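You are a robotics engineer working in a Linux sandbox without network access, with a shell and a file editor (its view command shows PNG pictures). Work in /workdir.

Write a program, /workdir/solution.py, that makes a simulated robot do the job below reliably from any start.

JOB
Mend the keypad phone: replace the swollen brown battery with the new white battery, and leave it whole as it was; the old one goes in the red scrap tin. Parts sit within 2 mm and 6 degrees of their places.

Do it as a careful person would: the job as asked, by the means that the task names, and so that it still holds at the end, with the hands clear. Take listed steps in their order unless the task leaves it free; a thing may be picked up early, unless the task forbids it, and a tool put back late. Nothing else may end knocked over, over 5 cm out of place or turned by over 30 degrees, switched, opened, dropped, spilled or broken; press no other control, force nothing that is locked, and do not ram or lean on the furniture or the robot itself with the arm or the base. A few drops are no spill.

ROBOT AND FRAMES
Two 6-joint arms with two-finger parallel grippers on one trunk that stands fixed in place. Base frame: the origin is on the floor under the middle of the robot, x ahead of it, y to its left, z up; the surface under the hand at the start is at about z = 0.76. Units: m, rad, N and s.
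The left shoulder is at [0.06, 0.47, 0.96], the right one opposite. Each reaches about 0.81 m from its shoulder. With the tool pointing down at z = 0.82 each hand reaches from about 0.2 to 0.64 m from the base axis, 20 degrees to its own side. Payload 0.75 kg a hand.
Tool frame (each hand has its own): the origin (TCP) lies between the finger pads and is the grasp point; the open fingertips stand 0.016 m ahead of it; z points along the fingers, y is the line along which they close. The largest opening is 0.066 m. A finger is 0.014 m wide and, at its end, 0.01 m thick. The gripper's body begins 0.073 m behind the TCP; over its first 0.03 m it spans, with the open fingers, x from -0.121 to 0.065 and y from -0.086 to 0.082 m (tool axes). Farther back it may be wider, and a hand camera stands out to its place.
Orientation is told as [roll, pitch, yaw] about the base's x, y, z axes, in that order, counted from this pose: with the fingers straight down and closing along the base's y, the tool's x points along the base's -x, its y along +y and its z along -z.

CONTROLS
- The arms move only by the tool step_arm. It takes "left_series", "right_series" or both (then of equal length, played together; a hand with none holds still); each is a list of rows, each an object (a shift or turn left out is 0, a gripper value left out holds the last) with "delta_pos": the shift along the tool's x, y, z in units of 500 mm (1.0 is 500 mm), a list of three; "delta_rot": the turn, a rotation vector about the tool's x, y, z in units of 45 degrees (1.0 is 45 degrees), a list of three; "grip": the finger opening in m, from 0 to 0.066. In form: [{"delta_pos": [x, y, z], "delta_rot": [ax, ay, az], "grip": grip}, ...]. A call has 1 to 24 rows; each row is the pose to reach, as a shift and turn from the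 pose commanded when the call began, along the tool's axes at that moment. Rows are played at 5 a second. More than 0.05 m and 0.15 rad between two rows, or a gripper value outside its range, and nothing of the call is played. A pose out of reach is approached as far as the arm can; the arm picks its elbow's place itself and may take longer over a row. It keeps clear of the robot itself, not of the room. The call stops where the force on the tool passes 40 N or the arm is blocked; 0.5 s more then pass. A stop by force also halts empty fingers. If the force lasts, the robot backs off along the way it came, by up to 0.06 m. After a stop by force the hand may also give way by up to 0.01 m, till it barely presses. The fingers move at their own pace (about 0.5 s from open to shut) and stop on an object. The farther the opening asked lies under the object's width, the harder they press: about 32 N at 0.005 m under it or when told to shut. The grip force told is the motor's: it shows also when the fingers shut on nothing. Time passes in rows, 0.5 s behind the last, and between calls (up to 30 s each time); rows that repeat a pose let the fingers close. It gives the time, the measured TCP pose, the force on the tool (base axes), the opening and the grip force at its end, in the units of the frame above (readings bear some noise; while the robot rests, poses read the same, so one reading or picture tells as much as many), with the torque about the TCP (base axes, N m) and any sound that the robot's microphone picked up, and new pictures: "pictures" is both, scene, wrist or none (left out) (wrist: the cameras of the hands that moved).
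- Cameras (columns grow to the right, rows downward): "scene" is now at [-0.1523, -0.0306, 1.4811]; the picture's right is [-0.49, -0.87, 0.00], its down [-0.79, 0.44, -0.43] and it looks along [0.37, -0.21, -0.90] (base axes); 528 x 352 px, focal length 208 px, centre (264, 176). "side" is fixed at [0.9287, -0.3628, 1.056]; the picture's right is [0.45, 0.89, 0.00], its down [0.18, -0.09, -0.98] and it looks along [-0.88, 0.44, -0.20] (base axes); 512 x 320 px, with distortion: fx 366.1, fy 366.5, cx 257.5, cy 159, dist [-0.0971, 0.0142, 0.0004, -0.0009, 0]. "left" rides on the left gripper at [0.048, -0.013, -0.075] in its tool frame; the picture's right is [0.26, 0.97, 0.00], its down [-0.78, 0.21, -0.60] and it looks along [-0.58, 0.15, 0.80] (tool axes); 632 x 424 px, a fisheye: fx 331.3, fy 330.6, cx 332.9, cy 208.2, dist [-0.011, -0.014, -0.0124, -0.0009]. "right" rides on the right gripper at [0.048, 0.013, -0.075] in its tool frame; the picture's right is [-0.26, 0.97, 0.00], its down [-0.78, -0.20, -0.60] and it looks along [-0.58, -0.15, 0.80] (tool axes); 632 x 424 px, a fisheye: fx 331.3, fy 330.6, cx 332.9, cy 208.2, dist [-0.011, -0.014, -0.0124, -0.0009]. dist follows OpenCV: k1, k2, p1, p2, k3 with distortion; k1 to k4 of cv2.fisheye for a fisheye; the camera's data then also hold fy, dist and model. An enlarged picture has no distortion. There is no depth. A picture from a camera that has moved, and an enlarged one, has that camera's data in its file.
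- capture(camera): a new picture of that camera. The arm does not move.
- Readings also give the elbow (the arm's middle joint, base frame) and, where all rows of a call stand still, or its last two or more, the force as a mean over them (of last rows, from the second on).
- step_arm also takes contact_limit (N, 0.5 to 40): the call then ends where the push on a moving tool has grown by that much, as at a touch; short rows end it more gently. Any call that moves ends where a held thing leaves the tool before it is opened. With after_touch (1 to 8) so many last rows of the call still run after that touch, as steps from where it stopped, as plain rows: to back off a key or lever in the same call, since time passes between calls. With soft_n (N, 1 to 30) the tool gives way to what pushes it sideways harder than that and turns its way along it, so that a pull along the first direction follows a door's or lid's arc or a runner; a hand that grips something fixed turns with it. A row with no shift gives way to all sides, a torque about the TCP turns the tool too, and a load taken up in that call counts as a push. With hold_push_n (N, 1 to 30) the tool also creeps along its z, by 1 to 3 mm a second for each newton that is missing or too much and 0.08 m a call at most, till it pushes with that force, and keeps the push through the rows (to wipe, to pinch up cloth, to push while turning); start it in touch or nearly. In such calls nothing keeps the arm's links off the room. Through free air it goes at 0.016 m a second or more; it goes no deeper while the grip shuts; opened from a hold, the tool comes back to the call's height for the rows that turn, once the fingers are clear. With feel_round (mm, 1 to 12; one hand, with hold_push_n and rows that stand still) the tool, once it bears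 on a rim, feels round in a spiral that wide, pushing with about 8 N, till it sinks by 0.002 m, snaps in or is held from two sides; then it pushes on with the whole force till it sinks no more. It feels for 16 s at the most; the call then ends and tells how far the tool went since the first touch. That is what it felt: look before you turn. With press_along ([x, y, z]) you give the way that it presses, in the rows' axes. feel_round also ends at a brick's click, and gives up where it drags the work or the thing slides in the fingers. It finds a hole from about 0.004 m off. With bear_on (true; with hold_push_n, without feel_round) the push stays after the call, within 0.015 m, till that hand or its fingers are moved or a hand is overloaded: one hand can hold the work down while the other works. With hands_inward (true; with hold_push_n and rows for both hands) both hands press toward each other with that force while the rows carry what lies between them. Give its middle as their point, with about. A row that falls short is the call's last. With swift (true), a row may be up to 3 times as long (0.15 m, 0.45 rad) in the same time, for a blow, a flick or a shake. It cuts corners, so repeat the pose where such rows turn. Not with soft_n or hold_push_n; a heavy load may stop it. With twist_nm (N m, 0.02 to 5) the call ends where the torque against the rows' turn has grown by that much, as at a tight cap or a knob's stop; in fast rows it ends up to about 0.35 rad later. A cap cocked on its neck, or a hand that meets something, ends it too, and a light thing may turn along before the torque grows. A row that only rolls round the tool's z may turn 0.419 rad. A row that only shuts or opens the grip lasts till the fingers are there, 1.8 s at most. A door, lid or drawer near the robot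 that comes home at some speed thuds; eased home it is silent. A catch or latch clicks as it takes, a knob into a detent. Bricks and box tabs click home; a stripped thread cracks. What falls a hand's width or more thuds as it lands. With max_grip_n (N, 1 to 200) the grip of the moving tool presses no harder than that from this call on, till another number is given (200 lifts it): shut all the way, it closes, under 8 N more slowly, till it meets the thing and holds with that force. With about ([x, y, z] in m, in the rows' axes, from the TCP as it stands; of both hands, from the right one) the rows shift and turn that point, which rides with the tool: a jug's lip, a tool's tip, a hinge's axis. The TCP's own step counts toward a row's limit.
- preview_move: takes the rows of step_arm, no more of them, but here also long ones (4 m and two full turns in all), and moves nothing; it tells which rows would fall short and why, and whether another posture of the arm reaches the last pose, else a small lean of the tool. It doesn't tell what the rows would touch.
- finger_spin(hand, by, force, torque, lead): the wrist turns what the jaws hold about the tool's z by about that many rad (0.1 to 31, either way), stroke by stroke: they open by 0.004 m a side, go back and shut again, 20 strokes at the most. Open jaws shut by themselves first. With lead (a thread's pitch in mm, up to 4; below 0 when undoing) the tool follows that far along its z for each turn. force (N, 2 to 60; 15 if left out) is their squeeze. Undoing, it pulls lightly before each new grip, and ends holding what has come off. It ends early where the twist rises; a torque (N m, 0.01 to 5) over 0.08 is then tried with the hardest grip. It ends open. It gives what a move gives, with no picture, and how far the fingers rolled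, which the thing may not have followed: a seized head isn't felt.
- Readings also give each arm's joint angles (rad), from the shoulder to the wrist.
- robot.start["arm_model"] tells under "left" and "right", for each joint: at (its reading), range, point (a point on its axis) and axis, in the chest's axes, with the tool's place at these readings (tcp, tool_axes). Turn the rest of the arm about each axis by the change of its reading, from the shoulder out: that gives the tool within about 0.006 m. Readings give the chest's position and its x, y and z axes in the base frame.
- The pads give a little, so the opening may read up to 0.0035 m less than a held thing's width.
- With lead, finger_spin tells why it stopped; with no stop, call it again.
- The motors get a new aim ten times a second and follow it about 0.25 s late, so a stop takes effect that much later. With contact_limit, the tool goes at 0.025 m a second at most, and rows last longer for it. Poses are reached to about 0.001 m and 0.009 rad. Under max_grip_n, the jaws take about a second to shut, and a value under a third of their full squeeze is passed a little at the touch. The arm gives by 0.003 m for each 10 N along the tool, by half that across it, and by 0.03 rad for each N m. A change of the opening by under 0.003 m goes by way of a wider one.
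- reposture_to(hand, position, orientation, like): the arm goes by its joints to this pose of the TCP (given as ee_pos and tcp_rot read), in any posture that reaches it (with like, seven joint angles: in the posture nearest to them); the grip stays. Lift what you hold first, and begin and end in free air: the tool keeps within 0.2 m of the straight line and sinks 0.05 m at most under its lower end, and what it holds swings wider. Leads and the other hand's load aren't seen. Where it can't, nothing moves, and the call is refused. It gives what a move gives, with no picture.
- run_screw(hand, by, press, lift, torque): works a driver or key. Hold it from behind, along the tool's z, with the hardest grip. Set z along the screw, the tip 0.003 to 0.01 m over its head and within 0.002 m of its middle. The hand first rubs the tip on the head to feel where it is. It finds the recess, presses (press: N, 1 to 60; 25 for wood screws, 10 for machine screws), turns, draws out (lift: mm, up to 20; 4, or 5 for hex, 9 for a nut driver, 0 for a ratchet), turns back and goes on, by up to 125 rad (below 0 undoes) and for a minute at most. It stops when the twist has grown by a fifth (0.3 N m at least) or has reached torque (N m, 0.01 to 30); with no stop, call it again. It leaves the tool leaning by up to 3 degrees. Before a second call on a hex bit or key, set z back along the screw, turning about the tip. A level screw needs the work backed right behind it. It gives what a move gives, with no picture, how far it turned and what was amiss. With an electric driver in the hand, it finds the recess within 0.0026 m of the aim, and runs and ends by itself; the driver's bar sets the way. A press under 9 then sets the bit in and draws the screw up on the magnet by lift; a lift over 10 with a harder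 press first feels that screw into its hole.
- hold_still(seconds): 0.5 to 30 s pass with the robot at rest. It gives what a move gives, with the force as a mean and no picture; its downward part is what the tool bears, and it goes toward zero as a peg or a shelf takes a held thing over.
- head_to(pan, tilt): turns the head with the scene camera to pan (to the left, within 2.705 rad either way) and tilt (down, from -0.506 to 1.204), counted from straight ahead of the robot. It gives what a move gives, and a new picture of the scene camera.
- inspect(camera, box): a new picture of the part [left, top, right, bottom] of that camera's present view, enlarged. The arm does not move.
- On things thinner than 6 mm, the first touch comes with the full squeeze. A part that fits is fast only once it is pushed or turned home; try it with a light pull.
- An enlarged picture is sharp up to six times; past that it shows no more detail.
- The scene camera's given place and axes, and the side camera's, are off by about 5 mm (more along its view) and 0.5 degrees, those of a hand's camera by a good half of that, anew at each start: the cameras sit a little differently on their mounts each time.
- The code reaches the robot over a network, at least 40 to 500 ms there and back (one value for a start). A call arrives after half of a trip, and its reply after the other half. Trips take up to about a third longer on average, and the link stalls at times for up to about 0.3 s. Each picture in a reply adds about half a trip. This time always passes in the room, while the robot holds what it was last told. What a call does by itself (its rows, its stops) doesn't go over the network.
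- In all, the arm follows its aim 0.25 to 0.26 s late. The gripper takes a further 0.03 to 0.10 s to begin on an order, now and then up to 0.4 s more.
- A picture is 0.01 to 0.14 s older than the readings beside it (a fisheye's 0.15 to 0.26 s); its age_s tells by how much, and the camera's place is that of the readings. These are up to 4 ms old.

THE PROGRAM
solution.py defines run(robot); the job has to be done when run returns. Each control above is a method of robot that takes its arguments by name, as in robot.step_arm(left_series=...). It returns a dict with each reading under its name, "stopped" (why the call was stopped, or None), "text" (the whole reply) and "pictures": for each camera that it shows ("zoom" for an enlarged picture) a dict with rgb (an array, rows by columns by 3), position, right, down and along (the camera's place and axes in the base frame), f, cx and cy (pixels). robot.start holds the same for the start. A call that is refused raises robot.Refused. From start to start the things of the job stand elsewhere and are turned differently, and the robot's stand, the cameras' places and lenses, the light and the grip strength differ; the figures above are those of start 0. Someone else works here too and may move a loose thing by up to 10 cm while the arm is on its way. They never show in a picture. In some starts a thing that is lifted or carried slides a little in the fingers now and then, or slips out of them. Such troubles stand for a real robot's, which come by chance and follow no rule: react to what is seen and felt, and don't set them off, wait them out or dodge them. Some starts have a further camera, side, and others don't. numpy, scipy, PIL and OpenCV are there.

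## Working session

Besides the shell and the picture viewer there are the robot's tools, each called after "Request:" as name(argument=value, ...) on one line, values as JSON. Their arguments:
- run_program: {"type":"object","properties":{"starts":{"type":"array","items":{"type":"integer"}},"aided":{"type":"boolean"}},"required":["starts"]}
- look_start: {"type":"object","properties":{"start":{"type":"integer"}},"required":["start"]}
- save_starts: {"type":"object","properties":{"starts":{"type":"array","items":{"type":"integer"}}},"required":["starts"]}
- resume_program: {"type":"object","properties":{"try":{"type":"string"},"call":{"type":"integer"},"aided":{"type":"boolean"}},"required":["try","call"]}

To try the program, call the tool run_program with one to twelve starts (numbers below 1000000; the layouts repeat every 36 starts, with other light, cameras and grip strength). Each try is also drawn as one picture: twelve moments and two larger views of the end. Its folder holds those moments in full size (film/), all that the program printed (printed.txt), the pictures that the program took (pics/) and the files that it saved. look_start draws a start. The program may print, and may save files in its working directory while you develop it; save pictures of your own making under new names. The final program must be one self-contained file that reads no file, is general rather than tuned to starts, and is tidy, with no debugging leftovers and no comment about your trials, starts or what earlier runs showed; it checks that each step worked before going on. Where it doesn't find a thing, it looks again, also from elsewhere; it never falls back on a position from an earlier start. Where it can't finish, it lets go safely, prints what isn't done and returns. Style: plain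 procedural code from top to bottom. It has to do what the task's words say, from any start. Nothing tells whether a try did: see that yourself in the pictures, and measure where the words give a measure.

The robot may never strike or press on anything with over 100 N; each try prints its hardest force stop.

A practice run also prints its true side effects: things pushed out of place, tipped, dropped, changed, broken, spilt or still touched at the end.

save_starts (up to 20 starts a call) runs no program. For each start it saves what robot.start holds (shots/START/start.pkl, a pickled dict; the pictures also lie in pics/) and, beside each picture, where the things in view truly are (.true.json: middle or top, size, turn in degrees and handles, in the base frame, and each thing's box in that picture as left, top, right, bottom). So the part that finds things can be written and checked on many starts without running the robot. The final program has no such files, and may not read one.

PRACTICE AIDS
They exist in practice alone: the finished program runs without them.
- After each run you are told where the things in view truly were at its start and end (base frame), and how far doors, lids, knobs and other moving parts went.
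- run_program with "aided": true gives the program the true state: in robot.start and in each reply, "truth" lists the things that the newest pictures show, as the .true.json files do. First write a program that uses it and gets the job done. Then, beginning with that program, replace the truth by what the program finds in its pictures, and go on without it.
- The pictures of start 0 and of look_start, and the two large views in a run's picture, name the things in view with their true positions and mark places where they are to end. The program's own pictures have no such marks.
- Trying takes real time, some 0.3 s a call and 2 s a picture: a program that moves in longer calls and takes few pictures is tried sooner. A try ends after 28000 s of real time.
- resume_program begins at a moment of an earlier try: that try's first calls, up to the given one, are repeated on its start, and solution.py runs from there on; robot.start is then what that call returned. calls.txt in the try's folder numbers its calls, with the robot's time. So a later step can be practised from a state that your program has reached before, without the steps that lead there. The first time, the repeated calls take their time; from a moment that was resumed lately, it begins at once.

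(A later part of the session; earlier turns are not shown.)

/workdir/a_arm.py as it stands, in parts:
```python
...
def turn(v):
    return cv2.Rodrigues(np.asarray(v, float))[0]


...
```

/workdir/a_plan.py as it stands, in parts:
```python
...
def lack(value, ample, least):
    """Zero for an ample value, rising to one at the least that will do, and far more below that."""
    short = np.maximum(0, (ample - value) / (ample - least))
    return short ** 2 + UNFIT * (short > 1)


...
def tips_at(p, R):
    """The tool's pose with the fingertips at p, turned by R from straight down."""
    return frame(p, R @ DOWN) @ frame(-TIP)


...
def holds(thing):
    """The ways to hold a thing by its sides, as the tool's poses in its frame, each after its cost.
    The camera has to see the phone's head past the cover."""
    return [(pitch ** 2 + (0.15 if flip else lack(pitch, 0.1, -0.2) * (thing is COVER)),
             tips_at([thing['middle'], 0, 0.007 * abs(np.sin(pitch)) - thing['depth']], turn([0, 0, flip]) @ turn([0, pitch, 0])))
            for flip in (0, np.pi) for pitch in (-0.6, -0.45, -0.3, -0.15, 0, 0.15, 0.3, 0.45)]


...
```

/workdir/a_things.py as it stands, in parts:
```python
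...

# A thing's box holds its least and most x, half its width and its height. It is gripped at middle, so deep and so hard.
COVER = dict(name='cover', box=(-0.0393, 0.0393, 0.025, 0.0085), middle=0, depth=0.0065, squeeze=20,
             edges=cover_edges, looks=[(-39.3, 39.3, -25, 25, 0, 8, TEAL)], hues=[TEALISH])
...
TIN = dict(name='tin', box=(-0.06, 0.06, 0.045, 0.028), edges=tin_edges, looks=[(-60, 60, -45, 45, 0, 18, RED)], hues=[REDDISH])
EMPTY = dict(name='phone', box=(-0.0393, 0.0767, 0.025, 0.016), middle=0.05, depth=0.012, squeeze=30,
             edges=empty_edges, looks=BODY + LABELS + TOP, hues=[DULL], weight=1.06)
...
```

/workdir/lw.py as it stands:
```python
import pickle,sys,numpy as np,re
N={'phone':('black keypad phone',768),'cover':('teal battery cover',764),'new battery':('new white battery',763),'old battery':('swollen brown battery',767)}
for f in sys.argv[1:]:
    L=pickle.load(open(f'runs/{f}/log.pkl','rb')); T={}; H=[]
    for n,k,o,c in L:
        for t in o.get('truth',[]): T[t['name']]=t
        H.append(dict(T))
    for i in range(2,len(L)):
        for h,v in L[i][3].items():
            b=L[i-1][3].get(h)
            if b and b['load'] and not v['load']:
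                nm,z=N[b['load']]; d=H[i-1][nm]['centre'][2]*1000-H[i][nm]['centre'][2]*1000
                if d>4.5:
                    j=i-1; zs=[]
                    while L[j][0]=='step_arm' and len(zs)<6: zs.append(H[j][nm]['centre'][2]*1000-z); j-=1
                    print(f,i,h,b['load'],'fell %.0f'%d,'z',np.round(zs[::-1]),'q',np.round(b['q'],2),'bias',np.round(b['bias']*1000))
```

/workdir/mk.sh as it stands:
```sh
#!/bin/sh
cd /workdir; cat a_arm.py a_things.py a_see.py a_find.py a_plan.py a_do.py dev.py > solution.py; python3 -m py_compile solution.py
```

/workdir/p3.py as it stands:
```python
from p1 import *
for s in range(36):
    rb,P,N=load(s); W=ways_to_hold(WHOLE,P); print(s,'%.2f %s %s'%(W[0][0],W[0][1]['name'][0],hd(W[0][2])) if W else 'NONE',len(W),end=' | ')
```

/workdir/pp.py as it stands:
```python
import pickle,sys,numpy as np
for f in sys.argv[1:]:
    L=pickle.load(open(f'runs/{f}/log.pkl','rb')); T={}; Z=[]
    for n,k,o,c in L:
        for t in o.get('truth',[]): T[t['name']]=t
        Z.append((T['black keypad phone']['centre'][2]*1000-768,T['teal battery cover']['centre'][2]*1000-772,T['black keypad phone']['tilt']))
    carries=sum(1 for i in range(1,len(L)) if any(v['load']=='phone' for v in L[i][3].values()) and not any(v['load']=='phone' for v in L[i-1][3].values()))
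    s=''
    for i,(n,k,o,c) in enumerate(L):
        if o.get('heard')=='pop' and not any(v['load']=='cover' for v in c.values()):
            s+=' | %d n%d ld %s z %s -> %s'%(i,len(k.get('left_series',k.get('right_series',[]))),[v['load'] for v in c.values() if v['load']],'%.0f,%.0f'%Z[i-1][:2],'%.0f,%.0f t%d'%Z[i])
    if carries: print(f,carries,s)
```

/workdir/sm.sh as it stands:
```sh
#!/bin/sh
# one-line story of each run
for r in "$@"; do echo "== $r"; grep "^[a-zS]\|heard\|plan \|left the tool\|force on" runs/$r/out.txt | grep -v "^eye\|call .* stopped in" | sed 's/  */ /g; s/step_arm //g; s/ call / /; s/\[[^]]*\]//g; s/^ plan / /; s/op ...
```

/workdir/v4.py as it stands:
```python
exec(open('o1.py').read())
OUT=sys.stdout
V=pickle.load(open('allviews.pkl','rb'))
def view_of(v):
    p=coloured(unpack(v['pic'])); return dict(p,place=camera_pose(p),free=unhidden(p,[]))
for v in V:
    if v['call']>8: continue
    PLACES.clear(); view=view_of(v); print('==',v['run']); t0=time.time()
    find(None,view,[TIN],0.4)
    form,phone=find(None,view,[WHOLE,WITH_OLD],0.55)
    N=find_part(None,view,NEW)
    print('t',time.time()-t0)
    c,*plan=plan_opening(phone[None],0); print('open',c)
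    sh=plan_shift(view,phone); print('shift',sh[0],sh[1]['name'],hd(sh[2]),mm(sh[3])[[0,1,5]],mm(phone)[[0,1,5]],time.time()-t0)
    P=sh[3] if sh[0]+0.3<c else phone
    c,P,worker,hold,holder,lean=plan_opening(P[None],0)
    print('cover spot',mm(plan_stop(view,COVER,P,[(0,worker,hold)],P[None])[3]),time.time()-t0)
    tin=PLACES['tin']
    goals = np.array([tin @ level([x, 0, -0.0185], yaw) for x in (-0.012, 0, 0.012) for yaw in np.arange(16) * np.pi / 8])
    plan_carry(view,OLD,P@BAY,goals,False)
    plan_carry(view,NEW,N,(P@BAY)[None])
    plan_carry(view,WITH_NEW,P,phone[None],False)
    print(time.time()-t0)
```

```bash
cd /workdir && export OMP_NUM_THREADS=1 && python3 - <<'E'
import re
def sub(f,a,b,n=1):
    s=open(f).read(); assert s.count(a)>=1,(f,a); open(f,'w').write(s.replace(a,b))
sub('a_things.py',"It is gripped at middle, so deep and so hard.","It is gripped at one of its grips, the first\n# by choice, so deep and so hard.")
sub('a_things.py',"middle=0,","grips=[0],")
sub('a_things.py',"middle=0.05,","grips=[0.048, 0.015],")
sub('a_plan.py',"""    return [(pitch ** 2 + (0.15 if flip else lack(pitch, 0.1, -0.2) * (thing is COVER)),
             tips_at([thing['middle'], 0, 0.007 * abs(np.sin(pitch)) - thing['depth']], turn([0, 0, flip]) @ turn([0, pitch, 0])))
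            for flip in (0, np.pi) for pitch in (-0.6, -0.45, -0.3, -0.15, 0, 0.15, 0.3, 0.45)]""",
"""    return [(2 * k + pitch ** 2 + (0.15 if flip else lack(pitch, 0.1, -0.2) * (thing is COVER)),
             tips_at([x, 0, 0.007 * abs(np.sin(pitch)) - thing['depth']], turn([0, 0, flip]) @ turn([0, pitch, 0])))
            for k, x in enumerate(thing['grips']) for flip in (0, np.pi) for pitch in (-0.6, -0.45, -0.3, -0.15, 0, 0.15, 0.3, 0.45)]""")
sub('a_plan.py',"thing['middle']","thing['grips'][0]")
E
grep -n "middle'" a_*.py; ./mk.sh && python3 p3.py; echo; timeout 500 python3 v4.py 2>&1 | grep -v spy | head -30
```

```text
0 0.16 r n-0.15 36 | 1 0.02 l n-0.15 24 | 2 0.09 r n-0.15 26 | 3 0.62 r n-0.30 21 | 4 0.13 r n-0.30 26 | 5 0.06 r n-0.15 25 | 6 0.32 r n-0.00 31 | 7 0.17 l n-0.00 42 | 8 0.05 r n-0.15 52 | 9 0.02 r n-0.15 36 | 10 0.02 r n-0.15 50 | 11 0.16 r n-0.30 32 | 12 0.00 r n-0.00 16 | 13 0.38 l n-0.45 12 | 14 3.11 l n-0.60 1 | 15 0.03 l n-0.15 40 | 16 0.21 r n-0.45 12 | 17 0.02 r n-0.15 24 | 18 0.02 r n-0.15 46 | 19 0.24 l n-0.30 34 | 20 0.03 r n-0.00 49 | 21 0.08 l n-0.15 32 | 22 0.05 r n-0.15 40 | 23 0.02 r n-0.15 24 | 24 0.02 l n-0.15 27 | 25 0.23 l n-0.45 9 | 26 0.27 r n-0.45 12 | 27 0.19 r n-0.30 17 | 28 0.09 r n-0.30 28 | 29 0.09 r n-0.30 12 | 30 0.02 r n-0.15 46 | 31 0.02 r n-0.15 24 | 32 0.00 r n-0.00 51 | 33 0.51 r n-0.00 31 | 34 0.03 r n-0.15 48 | 35 0.28 l n-0.45 18 | 
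== 024_start18
t 8.187010526657104
open 100
shift 0.5369424620291311 right n-0.15 [320.  -0.  93.] [318.92  -9.04   3.  ] 10.231945276260376
cover spot [305.   90.  768.5   0.    0.   93. ] 11.131091117858887
   plan old battery stop 2.85 left n-0.00 [290.   75.   70.5] direct 2.51 right n-0.00
   plan new battery stop 0.256 left n-0.00 [335. 165. -24.] direct 0.17 left n-0.00
   plan phone stop 0.26 left n-0.00 [290.  75.  93.] direct 0.10 left n-0.15
16.38018774986267
== 031_start0
t 8.788427829742432
open 0.568127493494758
shift 0.672903666621642 right n-0.30 [425.  -45.   82.5] [421.8  -39.65 -30.  ] 10.497514009475708
cover spot [440.   60.  768.5   0.    0.   -7.5] 11.231786012649536
   plan old battery stop 2.13 right n-0.15 [ 500.  -165.    -7.5] direct 1.81 right n-0.15
   plan new battery stop 0.79 right n-0.00 [ 500. -165.   69.] direct 0.33 right F+0.15
   plan phone stop 0.614 right n-0.30 [410.  -75.   -7.5] direct 0.39 right n-0.30
15.711302280426025
== 031_start1
t 8.355965614318848
open 100
shift 0.5284343631987167 left n-0.15 [ 395.   90. -105.] [415.61 108.46 -15.  ] 10.016919374465942
cover spot [ 350.    30.   768.5    0.     0.  -127.5] 10.873313665390015
   plan old battery stop 2.727 left n-0.00 [335.   15.  -82.5] direct 3.10 right n+0.45
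   plan new battery stop 0.256 right n-0.00 [305.  -45.  136.5] direct 0.69 right F-0.45
   plan phone stop 0.097 left n-0.00 [ 365.   75. -105.] direct 0.02 left n-0.15
15.761842489242554
== 031_start5
t 7.991094350814819
open 2.7304978917269347
```

Request:
run_program(starts=[17,23,14,13,26,27,30,31,32,33,34,35], aided=true)

```text
start 17: the program ran to its end; ended at 609 s after 275 calls; force stops 0; side effects: none; picture: runs/037_start17/film.png
truly, at the start (base frame, m): black keypad phone middle [0.462, -0.145, 0.768], turned -82.0 degrees; new white battery middle [0.287, 0.084, 0.763], turned 87.0 degrees; teal battery cover middle [0.443, -0.148, 0.772], turned -82.0 degrees; tin top [0.271, -0.065, 0.764], turned 3.0 degrees; battery rest middle [0.443, 0.0, 0.766], turned -60.0 degrees; red scrap tin middle [0.271, -0.065, 0.774], turned 3.0 degrees; charging board middle [0.55, -0.01, 0.763], turned -86.0 degrees; soldering iron power button middle [0.625, -0.215, 0.796], slid to -0.0 (shut 0.0, open 0.002); power bank button middle [0.614, -0.145, 0.779], slid to -0.0 (shut 0.0, open 0.002); cordless soldering iron middle [0.692, -0.215, 0.786], turned 0.0 degrees; red opened phone middle [0.535, 0.32, 0.764], turned -90.0 degrees; soldering iron rest middle [0.674, -0.215, 0.774], turned 0.0 degrees; charger power button middle [0.677, -0.032, 0.785], slid to -0.0 (shut 0.0, open 0.002); hot plate dial middle [0.685, 0.172, 0.788], turned to -50.0 degrees (shut -50.0, open 50.0); wireless power bank middle [0.695, -0.12, 0.769], turned -90.0 degrees
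truly, at the end (base frame, m): black keypad phone middle [0.462, -0.144, 0.768], turned -81.0 degrees; new white battery middle [0.442, -0.147, 0.77], turned -81.0 degrees; teal battery cover middle [0.443, -0.147, 0.772], turned -81.0 degrees; swollen brown battery middle [0.274, -0.063, 0.767], turned 71.0 degrees; tin top [0.271, -0.065, 0.764], turned 3.0 degrees; red opened phone middle [0.535, 0.32, 0.764], turned -90.0 degrees; red scrap tin middle [0.271, -0.065, 0.774], turned 3.0 degrees; soldering iron power button middle [0.625, -0.215, 0.796], slid to -0.0 (shut 0.0, open 0.002); power bank button middle [0.614, -0.145, 0.779], slid to -0.0 (shut 0.0, open 0.002); cordless soldering iron middle [0.692, -0.215, 0.786], turned 0.0 degrees; hot plate power button middle [0.693, 0.298, 0.791], slid to -0.0 (shut 0.0, open 0.002); gold back cover middle [0.68, 0.405, 0.763], turned -4.0 degrees; battery rest middle [0.443, 0.0, 0.766], turned -60.0 degrees
truly, parts that move: soldering iron power button slides from 0 (shut) to 2 (open) mm: -0 at the start, -0 to -0 on the way, -0 at the end; power bank button slides from 0 (shut) to 2 (open) mm: -0 at the start, -0 to -0 on the way, -0 at the end; charger power button slides from 0 (shut) to 2 (open) mm: -0 at the start, -0 to -0 on the way, -0 at the end; hot plate dial turns from -50 (shut) to 50 (open) degrees: -50 at the start, -50 to -50 on the way, -50 at the end; hot plate power button slides from 0 (shut) to 2 (open) mm: -0 at the start, -0 to -0 on the way, -0 at the end; charger lid turns from 0 (shut) to 105 (open) degrees: -0 at the start, -0 to -0 on the way, -0 at the end
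Setback: the new battery is not where it was
Setback: the right arm stopped short: stopped in row 8 (right hand): the held thing left the tool; the commanded pose is now the measured one
Setback: the right arm stopped short: stopped in row 10 (right hand): the held thing left the tool; the commanded pose is now the measured one
The phone is mended.

start 23: the program ran to its end; ended at 489 s after 233 calls; force stops 0; side effects: none; picture: runs/037_start23/film.png
truly, at the start (base frame, m): black keypad phone middle [0.435, -0.102, 0.768], turned -83.0 degrees; new white battery middle [0.323, -0.129, 0.763], turned -77.0 degrees; teal battery cover middle [0.416, -0.105, 0.772], turned -83.0 degrees; tin top [0.356, -0.223, 0.764], turned -83.0 degrees; battery rest middle [0.32, 0.002, 0.766], turned -114.0 degrees; red scrap tin middle [0.356, -0.223, 0.774], turned -83.0 degrees; charging board middle [0.55, -0.06, 0.763], turned -86.0 degrees; red opened phone middle [0.535, 0.27, 0.764], turned -90.0 degrees; hot plate dial middle [0.685, 0.122, 0.788], turned to -50.0 degrees (shut -50.0, open 50.0); power bank button middle [0.614, -0.195, 0.779], slid to -0.0 (shut 0.0, open 0.002); charger power button middle [0.677, -0.082, 0.785], slid to -0.0 (shut 0.0, open 0.002); cordless soldering iron middle [0.693, -0.265, 0.786], turned 0.0 degrees
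truly, at the end (base frame, m): black keypad phone middle [0.433, -0.108, 0.768], turned -83.0 degrees; new white battery middle [0.413, -0.111, 0.77], turned -83.0 degrees; teal battery cover middle [0.414, -0.11, 0.772], turned -83.0 degrees; swollen brown battery middle [0.361, -0.222, 0.767], turned -15.0 degrees; tin top [0.362, -0.224, 0.764], turned -83.0 degrees; red scrap tin middle [0.362, -0.224, 0.774], turned -83.0 degrees; red opened phone middle [0.535, 0.27, 0.764], turned -90.0 degrees; power bank button middle [0.614, -0.195, 0.779], slid to -0.0 (shut 0.0, open 0.002); battery rest middle [0.32, 0.002, 0.766], turned -114.0 degrees; cordless soldering iron middle [0.693, -0.265, 0.786], turned 0.0 degrees; gold back cover middle [0.68, 0.355, 0.763], turned -4.0 degrees; soldering iron rest middle [0.674, -0.265, 0.774], turned 0.0 degrees; charging board middle [0.55, -0.06, 0.763], turned -86.0 degrees
truly, parts that move: hot plate dial turns from -50 (shut) to 50 (open) degrees: -50 at the start, -50 to -50 on the way, -50 at the end; power bank button slides from 0 (shut) to 2 (open) mm: -0 at the start, -0 to -0 on the way, -0 at the end; charger power button slides from 0 (shut) to 2 (open) mm: -0 at the start, -0 to -0 on the way, -0 at the end; soldering iron power button slides from 0 (shut) to 2 (open) mm: -0 at the start, -0 to -0 on the way, -0 at the end; charger lid turns from 0 (shut) to 105 (open) degrees: -0 at the start, -0 to -0 on the way, -0 at the end
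The phone is mended.

start 14: the program ran to its end; ended at 620 s after 243 calls; force stops 0; side effects: none; picture: runs/037_start14/film.png
truly, at the start (base frame, m): black keypad phone middle [0.5, -0.062, 0.768], turned -130.0 degrees; new white battery middle [0.539, 0.12, 0.765], turned 15.0 degrees; teal battery cover middle [0.486, -0.05, 0.772], turned -130.0 degrees; tin top [0.463, -0.217, 0.764], turned -129.0 degrees; red scrap tin middle [0.463, -0.217, 0.774], turned -129.0 degrees; power bank button middle [0.615, -0.324, 0.779], slid to -0.0 (shut 0.0, open 0.002); cordless soldering iron middle [0.621, -0.429, 0.786], turned -45.0 degrees; charging board middle [0.665, -0.184, 0.763], turned -131.0 degrees; soldering iron rest middle [0.607, -0.416, 0.774], turned -45.0 degrees; battery rest middle [0.558, 0.051, 0.766], turned -134.0 degrees; wireless power bank middle [0.69, -0.364, 0.769], turned -135.0 degrees; charger power button middle [0.739, -0.289, 0.785], slid to -0.0 (shut 0.0, open 0.002)
truly, at the end (base frame, m): black keypad phone middle [0.496, -0.063, 0.768], turned -131.0 degrees; new white battery middle [0.481, -0.051, 0.77], turned -131.0 degrees; teal battery cover middle [0.482, -0.051, 0.772], turned -131.0 degrees; swollen brown battery middle [0.464, -0.212, 0.767], turned 164.0 degrees; tin top [0.466, -0.215, 0.764], turned -128.0 degrees; red scrap tin middle [0.466, -0.215, 0.774], turned -128.0 degrees; cordless soldering iron middle [0.621, -0.429, 0.786], turned -45.0 degrees; power bank button middle [0.615, -0.324, 0.779], slid to -0.0 (shut 0.0, open 0.002); soldering iron rest middle [0.607, -0.416, 0.774], turned -45.0 degrees; wireless power bank middle [0.69, -0.364, 0.769],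 turned -135.0 degrees
truly, parts that move: power bank button slides from 0 (shut) to 2 (open) mm: -0 at the start, -0 to -0 on the way, -0 at the end; charger power button slides from 0 (shut) to 2 (open) mm: -0 at the start, -0 to -0 on the way, -0 at the end; soldering iron power button slides from 0 (shut) to 2 (open) mm: -0 at the start, -0 to -0 on the way, -0 at the end; charger lid turns from 0 (shut) to 105 (open) degrees: -0 at the start, -0 to -0 on the way, -0 at the end; hot plate dial turns from -50 (shut) to 50 (open) degrees: -50 at the start, -50 to -50 on the way, -50 at the end
Setback: the fingers do not get down to the old battery
The phone is mended.

start 13: the program ran to its end; ended at 1322 s after 521 calls; force stops 0; side effects: none; picture: runs/037_start13/film.png
truly, at the start (base frame, m): black keypad phone middle [0.504, 0.058, 0.768], turned -91.0 degrees; new white battery middle [0.353, 0.076, 0.763], turned -113.0 degrees; teal battery cover middle [0.485, 0.059, 0.772], turned -91.0 degrees; tin top [0.439, -0.074, 0.764], turned 166.0 degrees; red scrap tin middle [0.439, -0.074, 0.774], turned 166.0 degrees; battery rest middle [0.456, 0.162, 0.766], turned -110.0 degrees
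truly, at the end (base frame, m): black keypad phone middle [0.413, 0.052, 0.768], turned -43.0 degrees; new white battery middle [0.41, 0.288, 0.763], turned -41.0 degrees; teal battery cover middle [0.324, -0.021, 0.764], turned -39.0 degrees; swollen brown battery middle [0.404, 0.014, 0.774], turned -40.0 degrees; tin top [0.456, -0.066, 0.764], turned 167.0 degrees; battery rest middle [0.456, 0.162, 0.766], turned -110.0 degrees; red scrap tin middle [0.456, -0.066, 0.774], turned 167.0 degrees; red opened phone middle [0.635, 0.42, 0.764], turned -90.0 degrees
truly, parts that move: power bank button slides from 0 (shut) to 2 (open) mm: -0 at the start, -0 to -0 on the way, -0 at the end; soldering iron power button slides from 0 (shut) to 2 (open) mm: -0 at the start, -0 to -0 on the way, -0 at the end; charger lid turns from 0 (shut) to 105 (open) degrees: -0 at the start, -0 to -0 on the way, -0 at the end; hot plate dial turns from -50 (shut) to 50 (open) degrees: -50 at the start, -50 to -50 on the way, -50 at the end; charger power button slides from 0 (shut) to 2 (open) mm: -0 at the start, -0 to -0 on the way, -0 at the end
Setback: the left arm stopped short: stopped in row 10 (left hand): the held thing left the tool; the commanded pose is now the measured one
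Setback: the right arm stopped short: stopped in row 10 (right hand): the held thing left the tool; the commanded pose is now the measured one
Setback: the fingers do not get down to the new battery
Setback: the fingers do not get down to the new battery
Setback: the phone is not where it was
Setback: the new battery is not where it was
Setback: the new battery lies otherwise than it seemed
Setback: the new battery is not where it was
Setback: the new battery is not where it was
Setback: the new battery is not where it was
Setback: the new battery is not where it was
Setback: the new battery is not where it was
Setback: the new battery is not where it was
Setback: the new battery is not where it was
Setback: the new battery is not where it was
Setback: the new battery is not where it was
Setback: the new battery is not where it was
Not done: fitting the new battery, leaving the phone closed and in its place

start 26: the program ran to its end; ended at 468 s after 225 calls; force stops 0; side effects: none; picture: runs/037_start26/film.png
truly, at the start (base frame, m): black keypad phone middle [0.49, -0.049, 0.768], turned -83.0 degrees; new white battery middle [0.302, 0.049, 0.771], turned -95.0 degrees; teal battery cover middle [0.471, -0.051, 0.772], turned -83.0 degrees; tin top [0.312, -0.099, 0.764], turned 27.0 degrees; battery rest middle [0.334, 0.062, 0.766], turned -73.0 degrees; red scrap tin middle [0.312, -0.099, 0.774], turned 27.0 degrees
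truly, at the end (base frame, m): black keypad phone middle [0.483, -0.048, 0.768], turned -79.0 degrees; new white battery middle [0.464, -0.052, 0.77], turned -79.0 degrees; teal battery cover middle [0.465, -0.051, 0.772], turned -79.0 degrees; swollen brown battery middle [0.314, -0.105, 0.767], turned 116.0 degrees; tin top [0.314, -0.103, 0.764], turned 27.0 degrees; red scrap tin middle [0.314, -0.103, 0.774], turned 27.0 degrees; red opened phone middle [0.585, 0.37, 0.764], turned -90.0 degrees; battery rest middle [0.334, 0.062, 0.766], turned -73.0 degrees
truly, parts that move: power bank button slides from 0 (shut) to 2 (open) mm: -0 at the start, -0 to -0 on the way, -0 at the end; charger lid turns from 0 (shut) to 105 (open) degrees: -0 at the start, -0 to -0 on the way, -0 at the end; hot plate dial turns from -50 (shut) to 50 (open) degrees: -50 at the start, -50 to -50 on the way, -50 at the end; charger power button slides from 0 (shut) to 2 (open) mm: -0 at the start, -0 to -0 on the way, -0 at the end
The phone is mended.

start 27: the program ran to its end; ended at 729 s after 303 calls; force stops 0; side effects: none; picture: runs/037_start27/film.png
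truly, at the start (base frame, m): black keypad phone middle [0.452, -0.047, 0.768], turned -91.0 degrees; new white battery middle [0.331, -0.16, 0.763], turned -81.0 degrees; teal battery cover middle [0.434, -0.046, 0.772], turned -91.0 degrees; tin top [0.477, -0.161, 0.764], turned -61.0 degrees; battery rest middle [0.313, 0.052, 0.766], turned -100.0 degrees; red scrap tin middle [0.477, -0.161, 0.774], turned -61.0 degrees; charging board middle [0.6, -0.01, 0.763], turned -86.0 degrees; soldering iron power button middle [0.675, -0.215, 0.796], slid to -0.0 (shut 0.0, open 0.002); power bank button middle [0.664, -0.145, 0.779], slid to -0.0 (shut 0.0, open 0.002); cordless soldering iron middle [0.743, -0.215, 0.786], turned 0.0 degrees; soldering iron rest middle [0.724, -0.215, 0.774], turned 0.0 degrees; red opened phone middle [0.585, 0.32, 0.764], turned -90.0 degrees
truly, at the end (base frame, m): black keypad phone middle [0.449, -0.042, 0.768], turned -87.0 degrees; new white battery middle [0.428, -0.043, 0.77], turned -87.0 degrees; teal battery cover middle [0.43, -0.043, 0.772], turned -87.0 degrees; swollen brown battery middle [0.475, -0.162, 0.767], turned 30.0 degrees; tin top [0.475, -0.162, 0.764], turned -61.0 degrees; red scrap tin middle [0.475, -0.162, 0.774], turned -61.0 degrees; red opened phone middle [0.585, 0.32, 0.764], turned -90.0 degrees; battery rest middle [0.313, 0.052, 0.766], turned -100.0 degrees; soldering iron power button middle [0.675, -0.215, 0.796], slid to -0.0 (shut 0.0, open 0.002)
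truly, parts that move: soldering iron power button slides from 0 (shut) to 2 (open) mm: -0 at the start, -0 to -0 on the way, -0 at the end; power bank button slides from 0 (shut) to 2 (open) mm: -0 at the start, -0 to -0 on the way, -0 at the end; charger power button slides from 0 (shut) to 2 (open) mm: -0 at the start, -0 to -0 on the way, -0 at the end; charger lid turns from 0 (shut) to 105 (open) degrees: -0 at the start, -0 to -0 on the way, -0 at the end; hot plate dial turns from -50 (shut) to 50 (open) degrees: -50 at the start, -50 to -50 on the way, -50 at the end
Setback: the cover does not go into its place
Setback: the cover is not where it was
The phone is mended.

start 30: the program ran to its end; ended at 807 s after 352 calls; force stops 0; side effects: none; picture: runs/037_start30/film.png
truly, at the start (base frame, m): black keypad phone middle [0.338, -0.027, 0.768], turned -74.0 degrees; new white battery middle [0.385, 0.128, 0.765], turned 164.0 degrees; teal battery cover middle [0.32, -0.032, 0.772], turned -74.0 degrees; tin top [0.352, -0.137, 0.764], turned -88.0 degrees; red scrap tin middle [0.352, -0.137, 0.774], turned -88.0 degrees; battery rest middle [0.445, 0.131, 0.766], turned -112.0 degrees; soldering iron power button middle [0.675, -0.165, 0.796], slid to -0.0 (shut 0.0, open 0.002); power bank button middle [0.664, -0.095, 0.779], slid to -0.0 (shut 0.0, open 0.002); charging board middle [0.6, 0.04, 0.763], turned -86.0 degrees; cordless soldering iron middle [0.743, -0.165, 0.786], turned 0.0 degrees; soldering iron rest middle [0.724, -0.165, 0.774], turned 0.0 degrees; wireless power bank middle [0.745, -0.07, 0.769], turned -90.0 degrees; red opened phone middle [0.585, 0.37, 0.764], turned -90.0 degrees
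truly, at the end (base frame, m): black keypad phone middle [0.341, -0.027, 0.768], turned -79.0 degrees; new white battery middle [0.322, -0.031, 0.77], turned -79.0 degrees; teal battery cover middle [0.322, -0.031, 0.772], turned -79.0 degrees; swollen brown battery middle [0.352, -0.134, 0.767], turned -20.0 degrees; tin top [0.352, -0.137, 0.764], turned -88.0 degrees; red scrap tin middle [0.352, -0.137, 0.774], turned -88.0 degrees; battery rest middle [0.445, 0.131, 0.766], turned -112.0 degrees; red opened phone middle [0.585, 0.37, 0.764], turned -90.0 degrees
truly, parts that move: soldering iron power button slides from 0 (shut) to 2 (open) mm: -0 at the start, -0 to -0 on the way, -0 at the end; power bank button slides from 0 (shut) to 2 (open) mm: -0 at the start, -0 to -0 on the way, -0 at the end; charger lid turns from 0 (shut) to 105 (open) degrees: -0 at the start, -0 to -0 on the way, -0 at the end; hot plate dial turns from -50 (shut) to 50 (open) degrees: -50 at the start, -50 to -50 on the way, -50 at the end; hot plate power button slides from 0 (shut) to 2 (open) mm: -0 at the start, -0 to -0 on the way, -0 at the end; charger power button slides from 0 (shut) to 2 (open) mm: -0 at the start, -0 to -0 on the way, -0 at the end
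Setback: the left arm stopped short: stopped in row 22 (left hand): the held thing left the tool; the commanded pose is now the measured one
Setback: the left arm stopped short: stopped in row 16 (left hand): the held thing left the tool; the commanded pose is now the measured one
Setback: the left arm stopped short: stopped in row 9 (left hand): the held thing left the tool; the commanded pose is now the measured one
Setback: the right arm stopped short: stopped in row 9 (right hand): the held thing left the tool; the commanded pose is now the measured one
The phone is mended.

start 31: the program ran to its end; ended at 581 s after 248 calls; force stops 0; side effects: none; picture: runs/037_start31/film.png
truly, at the start (base frame, m): black keypad phone middle [0.412, -0.07, 0.768], turned -83.0 degrees; new white battery middle [0.503, 0.062, 0.769], turned 47.0 degrees; teal battery cover middle [0.394, -0.072, 0.772], turned -83.0 degrees; tin top [0.491, -0.186, 0.764], turned -80.0 degrees; red scrap tin middle [0.491, -0.186, 0.774], turned -80.0 degrees; battery rest middle [0.474, 0.09, 0.766], turned -59.0 degrees; soldering iron power button middle [0.725, -0.215, 0.796], slid to -0.0 (shut 0.0, open 0.002); charging board middle [0.65, -0.01, 0.763], turned -86.0 degrees
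truly, at the end (base frame, m): black keypad phone middle [0.411, -0.069, 0.768], turned -82.0 degrees; new white battery middle [0.391, -0.072, 0.77], turned -82.0 degrees; teal battery cover middle [0.392, -0.072, 0.772], turned -82.0 degrees; swollen brown battery middle [0.493, -0.183, 0.767], turned 168.0 degrees; tin top [0.491, -0.185, 0.764], turned -80.0 degrees; red scrap tin middle [0.491, -0.185, 0.774], turned -80.0 degrees; battery rest middle [0.474, 0.09, 0.766], turned -59.0 degrees; red opened phone middle [0.635, 0.32, 0.764], turned -90.0 degrees
truly, parts that move: soldering iron power button slides from 0 (shut) to 2 (open) mm: -0 at the start, -0 to -0 on the way, -0 at the end; power bank button slides from 0 (shut) to 2 (open) mm: -0 at the start, -0 to -0 on the way, -0 at the end; charger lid turns from 0 (shut) to 105 (open) degrees: -0 at the start, -0 to -0 on the way, -0 at the end; hot plate dial turns from -50 (shut) to 50 (open) degrees: -50 at the start, -50 to -50 on the way, -50 at the end
The phone is mended.

start 32: the program ran to its end; ended at 335 s after 156 calls; force stops 0; side effects: none; picture: runs/037_start32/film.png
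truly, at the start (base frame, m): black keypad phone middle [0.344, -0.014, 0.768], turned -135.0 degrees; new white battery middle [0.362, 0.187, 0.763], turned -36.0 degrees; teal battery cover middle [0.331, 0.0, 0.772], turned -135.0 degrees; tin top [0.481, -0.088, 0.764], turned -91.0 degrees; red scrap tin middle [0.481, -0.088, 0.774], turned -91.0 degrees; battery rest middle [0.488, 0.031, 0.766], turned -58.0 degrees; soldering iron power button middle [0.675, -0.165, 0.796], slid to -0.0 (shut 0.0, open 0.002); power bank button middle [0.664, -0.095, 0.779], slid to -0.0 (shut 0.0, open 0.002); charging board middle [0.6, 0.04, 0.763], turned -86.0 degrees; cordless soldering iron middle [0.742, -0.165, 0.786], turned 0.0 degrees; soldering iron rest middle [0.724, -0.165, 0.774], turned 0.0 degrees; red opened phone middle [0.585, 0.37, 0.764], turned -90.0 degrees
truly, at the end (base frame, m): black keypad phone middle [0.343, -0.013, 0.768], turned -135.0 degrees; new white battery middle [0.33, 0.001, 0.77], turned -135.0 degrees; teal battery cover middle [0.33, 0.001, 0.772], turned -135.0 degrees; swollen brown battery middle [0.486, -0.083, 0.767], turned 157.0 degrees; tin top [0.482, -0.088, 0.764], turned -91.0 degrees; red opened phone middle [0.585, 0.37, 0.764], turned -90.0 degrees; red scrap tin middle [0.482, -0.088, 0.774], turned -91.0 degrees; battery rest middle [0.488, 0.031, 0.766], turned -58.0 degrees
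truly, parts that move: soldering iron power button slides from 0 (shut) to 2 (open) mm: -0 at the start, -0 to -0 on the way, -0 at the end; power bank button slides from 0 (shut) to 2 (open) mm: -0 at the start, -0 to -0 on the way, -0 at the end; charger power button slides from 0 (shut) to 2 (open) mm: -0 at the start, -0 to -0 on the way, -0 at the end; charger lid turns from 0 (shut) to 105 (open) degrees: -0 at the start, -0 to -0 on the way, -0 at the end; hot plate dial turns from -50 (shut) to 50 (open) degrees: -50 at the start, -50 to -50 on the way, -50 at the end; hot plate power button slides from 0 (shut) to 2 (open) mm: -0 at the start, -0 to -0 on the way, -0 at the end
The phone is mended.

start 33: the program ran to its end; ended at 485 s after 220 calls; force stops 0; side effects: none; picture: runs/037_start33/film.png
truly, at the start (base frame, m): black keypad phone middle [0.463, -0.058, 0.768], turned -140.0 degrees; new white battery middle [0.492, 0.078, 0.763], turned 145.0 degrees; teal battery cover middle [0.451, -0.044, 0.772], turned -140.0 degrees; tin top [0.407, -0.167, 0.764], turned -115.0 degrees; battery rest middle [0.569, 0.027, 0.766], turned -110.0 degrees; red scrap tin middle [0.407, -0.167, 0.774], turned -115.0 degrees
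truly, at the end (base frame, m): black keypad phone middle [0.466, -0.053, 0.768], turned -137.0 degrees; new white battery middle [0.452, -0.038, 0.77], turned -136.0 degrees; teal battery cover middle [0.453, -0.04, 0.772], turned -137.0 degrees; swollen brown battery middle [0.405, -0.166, 0.767], turned 175.0 degrees; tin top [0.405, -0.164, 0.764], turned -116.0 degrees; red scrap tin middle [0.405, -0.164, 0.774], turned -116.0 degrees; cordless soldering iron middle [0.621, -0.429, 0.786], turned -45.0 degrees; power bank button middle [0.615, -0.324, 0.779], slid to -0.0 (shut 0.0, open 0.002); soldering iron rest middle [0.607, -0.416, 0.774], turned -45.0 degrees; wireless power bank middle [0.69, -0.364, 0.769], turned -135.0 degrees
truly, parts that move: soldering iron power button slides from 0 (shut) to 2 (open) mm: -0 at the start, -0 to -0 on the way, -0 at the end; power bank button slides from 0 (shut) to 2 (open) mm: -0 at the start, -0 to -0 on the way, -0 at the end; charger lid turns from 0 (shut) to 105 (open) degrees: -0 at the start, -0 to -0 on the way, -0 at the end; hot plate dial turns from -50 (shut) to 50 (open) degrees: -50 at the start, -50 to -50 on the way, -50 at the end
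The phone is mended.

start 34: the program ran to its end; ended at 567 s after 267 calls; force stops 0; side effects: none; picture: runs/037_start34/film.png
truly, at the start (base frame, m): black keypad phone middle [0.346, -0.012, 0.768], turned -66.0 degrees; new white battery middle [0.331, 0.125, 0.763], turned 146.0 degrees; teal battery cover middle [0.329, -0.019, 0.772], turned -66.0 degrees; tin top [0.393, -0.142, 0.764], turned -99.0 degrees; red scrap tin middle [0.393, -0.142, 0.774], turned -99.0 degrees; battery rest middle [0.476, 0.038, 0.766], turned -86.0 degrees; charging board middle [0.6, 0.04, 0.763], turned -86.0 degrees
truly, at the end (base frame, m): black keypad phone middle [0.348, -0.01, 0.768], turned -65.0 degrees; new white battery middle [0.33, -0.018, 0.77], turned -65.0 degrees; teal battery cover middle [0.331, -0.018, 0.772], turned -65.0 degrees; swollen brown battery middle [0.396, -0.141, 0.767], turned 171.0 degrees; tin top [0.395, -0.141, 0.764], turned -99.0 degrees; red scrap tin middle [0.395, -0.141, 0.774], turned -99.0 degrees; red opened phone middle [0.585, 0.37, 0.764], turned -90.0 degrees; battery rest middle [0.476, 0.038, 0.766], turned -86.0 degrees
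truly, parts that move: power bank button slides from 0 (shut) to 2 (open) mm: -0 at the start, -0 to -0 on the way, -0 at the end; soldering iron power button slides from 0 (shut) to 2 (open) mm: -0 at the start, -0 to -0 on the way, -0 at the end; charger power button slides from 0 (shut) to 2 (open) mm: -0 at the start, -0 to -0 on the way, -0 at the end; charger lid turns from 0 (shut) to 105 (open) degrees: -0 at the start, -0 to -0 on the way, -0 at the end; hot plate dial turns from -50 (shut) to 50 (open) degrees: -50 at the start, -50 to -50 on the way, -50 at the end; hot plate power button slides from 0 (shut) to 2 (open) mm: -0 at the start, -0 to -0 on the way, -0 at the end
Setback: the right arm stopped short: stopped in row 9 (right hand): the held thing left the tool; the commanded pose is now the measured one
Setback: the left arm stopped short: stopped in row 10 (left hand): the held thing left the tool; the commanded pose is now the measured one
The phone is mended.

start 35: the program ran to its end; ended at 559 s after 249 calls; force stops 0; side effects: none; picture: runs/037_start35/film.png
truly, at the start (base frame, m): black keypad phone middle [0.447, 0.02, 0.768], turned -92.0 degrees; new white battery middle [0.341, 0.126, 0.77], turned 143.0 degrees; teal battery cover middle [0.429, 0.021, 0.772], turned -92.0 degrees; tin top [0.454, -0.107, 0.764], turned -94.0 degrees; red scrap tin middle [0.454, -0.107, 0.774], turned -94.0 degrees; battery rest middle [0.377, 0.137, 0.766], turned -80.0 degrees; power bank button middle [0.664, -0.095, 0.779], slid to -0.0 (shut 0.0, open 0.002); charging board middle [0.6, 0.04, 0.763], turned -86.0 degrees; cordless soldering iron middle [0.742, -0.165, 0.786], turned 0.0 degrees; soldering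 iron rest middle [0.724, -0.165, 0.774], turned 0.0 degrees; wireless power bank middle [0.745, -0.07, 0.769], turned -90.0 degrees; charger power button middle [0.727, 0.018, 0.785], slid to -0.0 (shut 0.0, open 0.002)
truly, at the end (base frame, m): black keypad phone middle [0.453, 0.015, 0.768], turned -90.0 degrees; new white battery middle [0.434, 0.015, 0.77], turned -90.0 degrees; teal battery cover middle [0.435, 0.015, 0.772], turned -90.0 degrees; swollen brown battery middle [0.459, -0.1, 0.767], turned -26.0 degrees; tin top [0.457, -0.105, 0.764], turned -94.0 degrees; battery rest middle [0.377, 0.137, 0.766], turned -80.0 degrees; red opened phone middle [0.585, 0.37, 0.764], turned -90.0 degrees; red scrap tin middle [0.457, -0.105, 0.774], turned -94.0 degrees
truly, parts that move: power bank button slides from 0 (shut) to 2 (open) mm: -0 at the start, -0 to -0 on the way, -0 at the end; charger power button slides from 0 (shut) to 2 (open) mm: -0 at the start, -0 to -0 on the way, -0 at the end; charger lid turns from 0 (shut) to 105 (open) degrees: -0 at the start, -0 to -0 on the way, -0 at the end; hot plate dial turns from -50 (shut) to 50 (open) degrees: -50 at the start, -50 to -50 on the way, -50 at the end; soldering iron power button slides from 0 (shut) to 2 (open) mm: -0 at the start, -0 to -0 on the way, -0 at the end
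Setback: the old battery is not where it was
The phone is mended.
```

```bash
cd /workdir && export OMP_NUM_THREADS=1 && mkdir -p old/v5 && cp a_*.py old/v5/ && R=$(cd runs; ls -d 037_*) && python3 ev.py $R; python3 lw.py $R; python3 pp.py $R; ./sm.sh 037_start13
```

```text
037_start13 bat [190.5 163.1  -7. ] y2 t0 cov [-95.4  15.3  -8. ] y4 t0 old 95 ph 91mm/48 tin 19mm/1 rest 0mm/0 F31 p 522
037_start14 bat [ 0.7 -0.8  0. ] y0 t0 cov [ 0.3 -0.1  0. ] y0 t0 old 4 ph 4mm/-1 tin 4mm/1 rest 0mm/0 F26 ps 244
037_start17 bat [-0.3  0.2  0. ] y0 t0 cov [-0.5  0.   0. ] y0 t0 old 4 ph 1mm/1 tin 0mm/0 rest 0mm/0 F27 ps 276
037_start23 bat [-0.3 -0.5  0. ] y0 t0 cov [-0.4  0.3  0. ] y0 t0 old 2 ph 6mm/0 tin 6mm/0 rest 0mm/0 F28 ps 234
037_start26 bat [ 0.5 -0.3  0. ] y0 t0 cov [0.5 0.5 0. ] y0 t0 old 2 ph 7mm/4 tin 4mm/0 rest 0mm/0 F25 ps 226
037_start27 bat [-1.1  0.1  0. ] y0 t0 cov [-0.3 -0.   0. ] y0 t0 old 0 ph 6mm/4 tin 2mm/0 rest 0mm/0 F27 ps 304
037_start30 bat [ 0.5 -0.3  0. ] y0 t0 cov [-0.7 -0.3  0. ] y0 t0 old 3 ph 3mm/-5 tin 0mm/0 rest 0mm/0 F27 ps 353
037_start31 bat [-0.3 -0.2  0. ] y0 t0 cov [-0.5 -0.3  0. ] y0 t0 old 3 ph 1mm/1 tin 1mm/0 rest 0mm/0 F31 ps 249
037_start32 bat [0.8 0.7 0. ] y0 t0 cov [-0.4  0.7  0. ] y0 t0 old 6 ph 1mm/0 tin 1mm/0 rest 0mm/0 F27 ps 157
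037_start33 bat [-0.6 -0.   0. ] y1 t0 cov [ 0.3 -0.6  0. ] y0 t0 old 2 ph 6mm/3 tin 4mm/-1 rest 0mm/0 F28 ps 221
037_start34 bat [0.2 0.4 0. ] y0 t0 cov [-0.1 -0.1  0. ] y0 t0 old 1 ph 3mm/1 tin 2mm/0 rest 0mm/0 F27 ps 268
037_start35 bat [0.9 0.  0. ] y0 t0 cov [0.7 0.  0. ] y0 t0 old 5 ph 8mm/2 tin 4mm/0 rest 0mm/0 F28 ps 250
037_start13 2  | 44 n3 ld [] z 0,0 -> 0,0 t0
037_start17 2 
037_start23 2 
037_start26 2 
037_start27 2 
037_start30 2 
037_start31 2 
037_start33 2 
037_start34 3 
037_start35 2 
== 037_start13
OPEN 0; opening 100; shift 1.11 ;SETBACK the Larm stopped short: stopped in row 10 (Lhand): the held thing Lthe tool; the c;OPEN 18; opening 100; shift 2.2 ; 44 pop;OPEN 50; opening 1.144; shift 1.052 ;OPEN 95;SCRAP 102; old stop 2.937 Ln+0.30  direct 2.13 Rn-0.30;SETBACK the Rarm stopped short: stopped in row 10 (Rhand): the held thing Lthe tool; the c;SCRAP 116; old stop 4.363 Ln-0.30@16  direct 3.64 Ln-0.45;SCRAP 148;FIT 161; new stop 4.404 RE-0.45  direct 5.14 Ln-0.45;SETBACK the fingers do not get down to the new;FIT 179; new stop 4.734 RE-0.45  direct 5.44 Ln-0.45;SETBACK the fingers do not get down to the new;FIT 200; new stop 4.968 Ln-0.60  direct 5.68 Ln-0.45;FIT 224; new stop 0.582 Ln-0.00  direct 0.43 Ln+0.15;SETBACK the phone is not where it was;FIT 250; new stop 0.865 Ln-0.15  direct 0.62 LF-0.15;SETBACK the new is not where it was;FIT 273; new stop 4.084 Rn-0.30@-16 ;SETBACK the new lies otherwise than it seemed;FIT 296; new stop 4.13 LE-0.30 ;SETBACK the new is not where it was;FIT 319; new stop 4.196 LE-0.30 ;SETBACK the new is not where it was;FIT 342; new stop 4.581 LE-0.30 ;SETBACK the new is not where it was;FIT 365; new stop 4.767 RF-0.30@16 ;SETBACK the new is not where it was;FIT 384; new stop 5.071 RF-0.30@16 ;SETBACK the new is not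 where it was;FIT 403; new stop 5.135 RF-0.30 ;SETBACK the new is not where it was;FIT 426; new stop 5.222 LE-0.30 ;SETBACK the new is not where it was;FIT 445; new stop 5.203 LE+0.45 ;SETBACK the new is not where it was;FIT 470;
```

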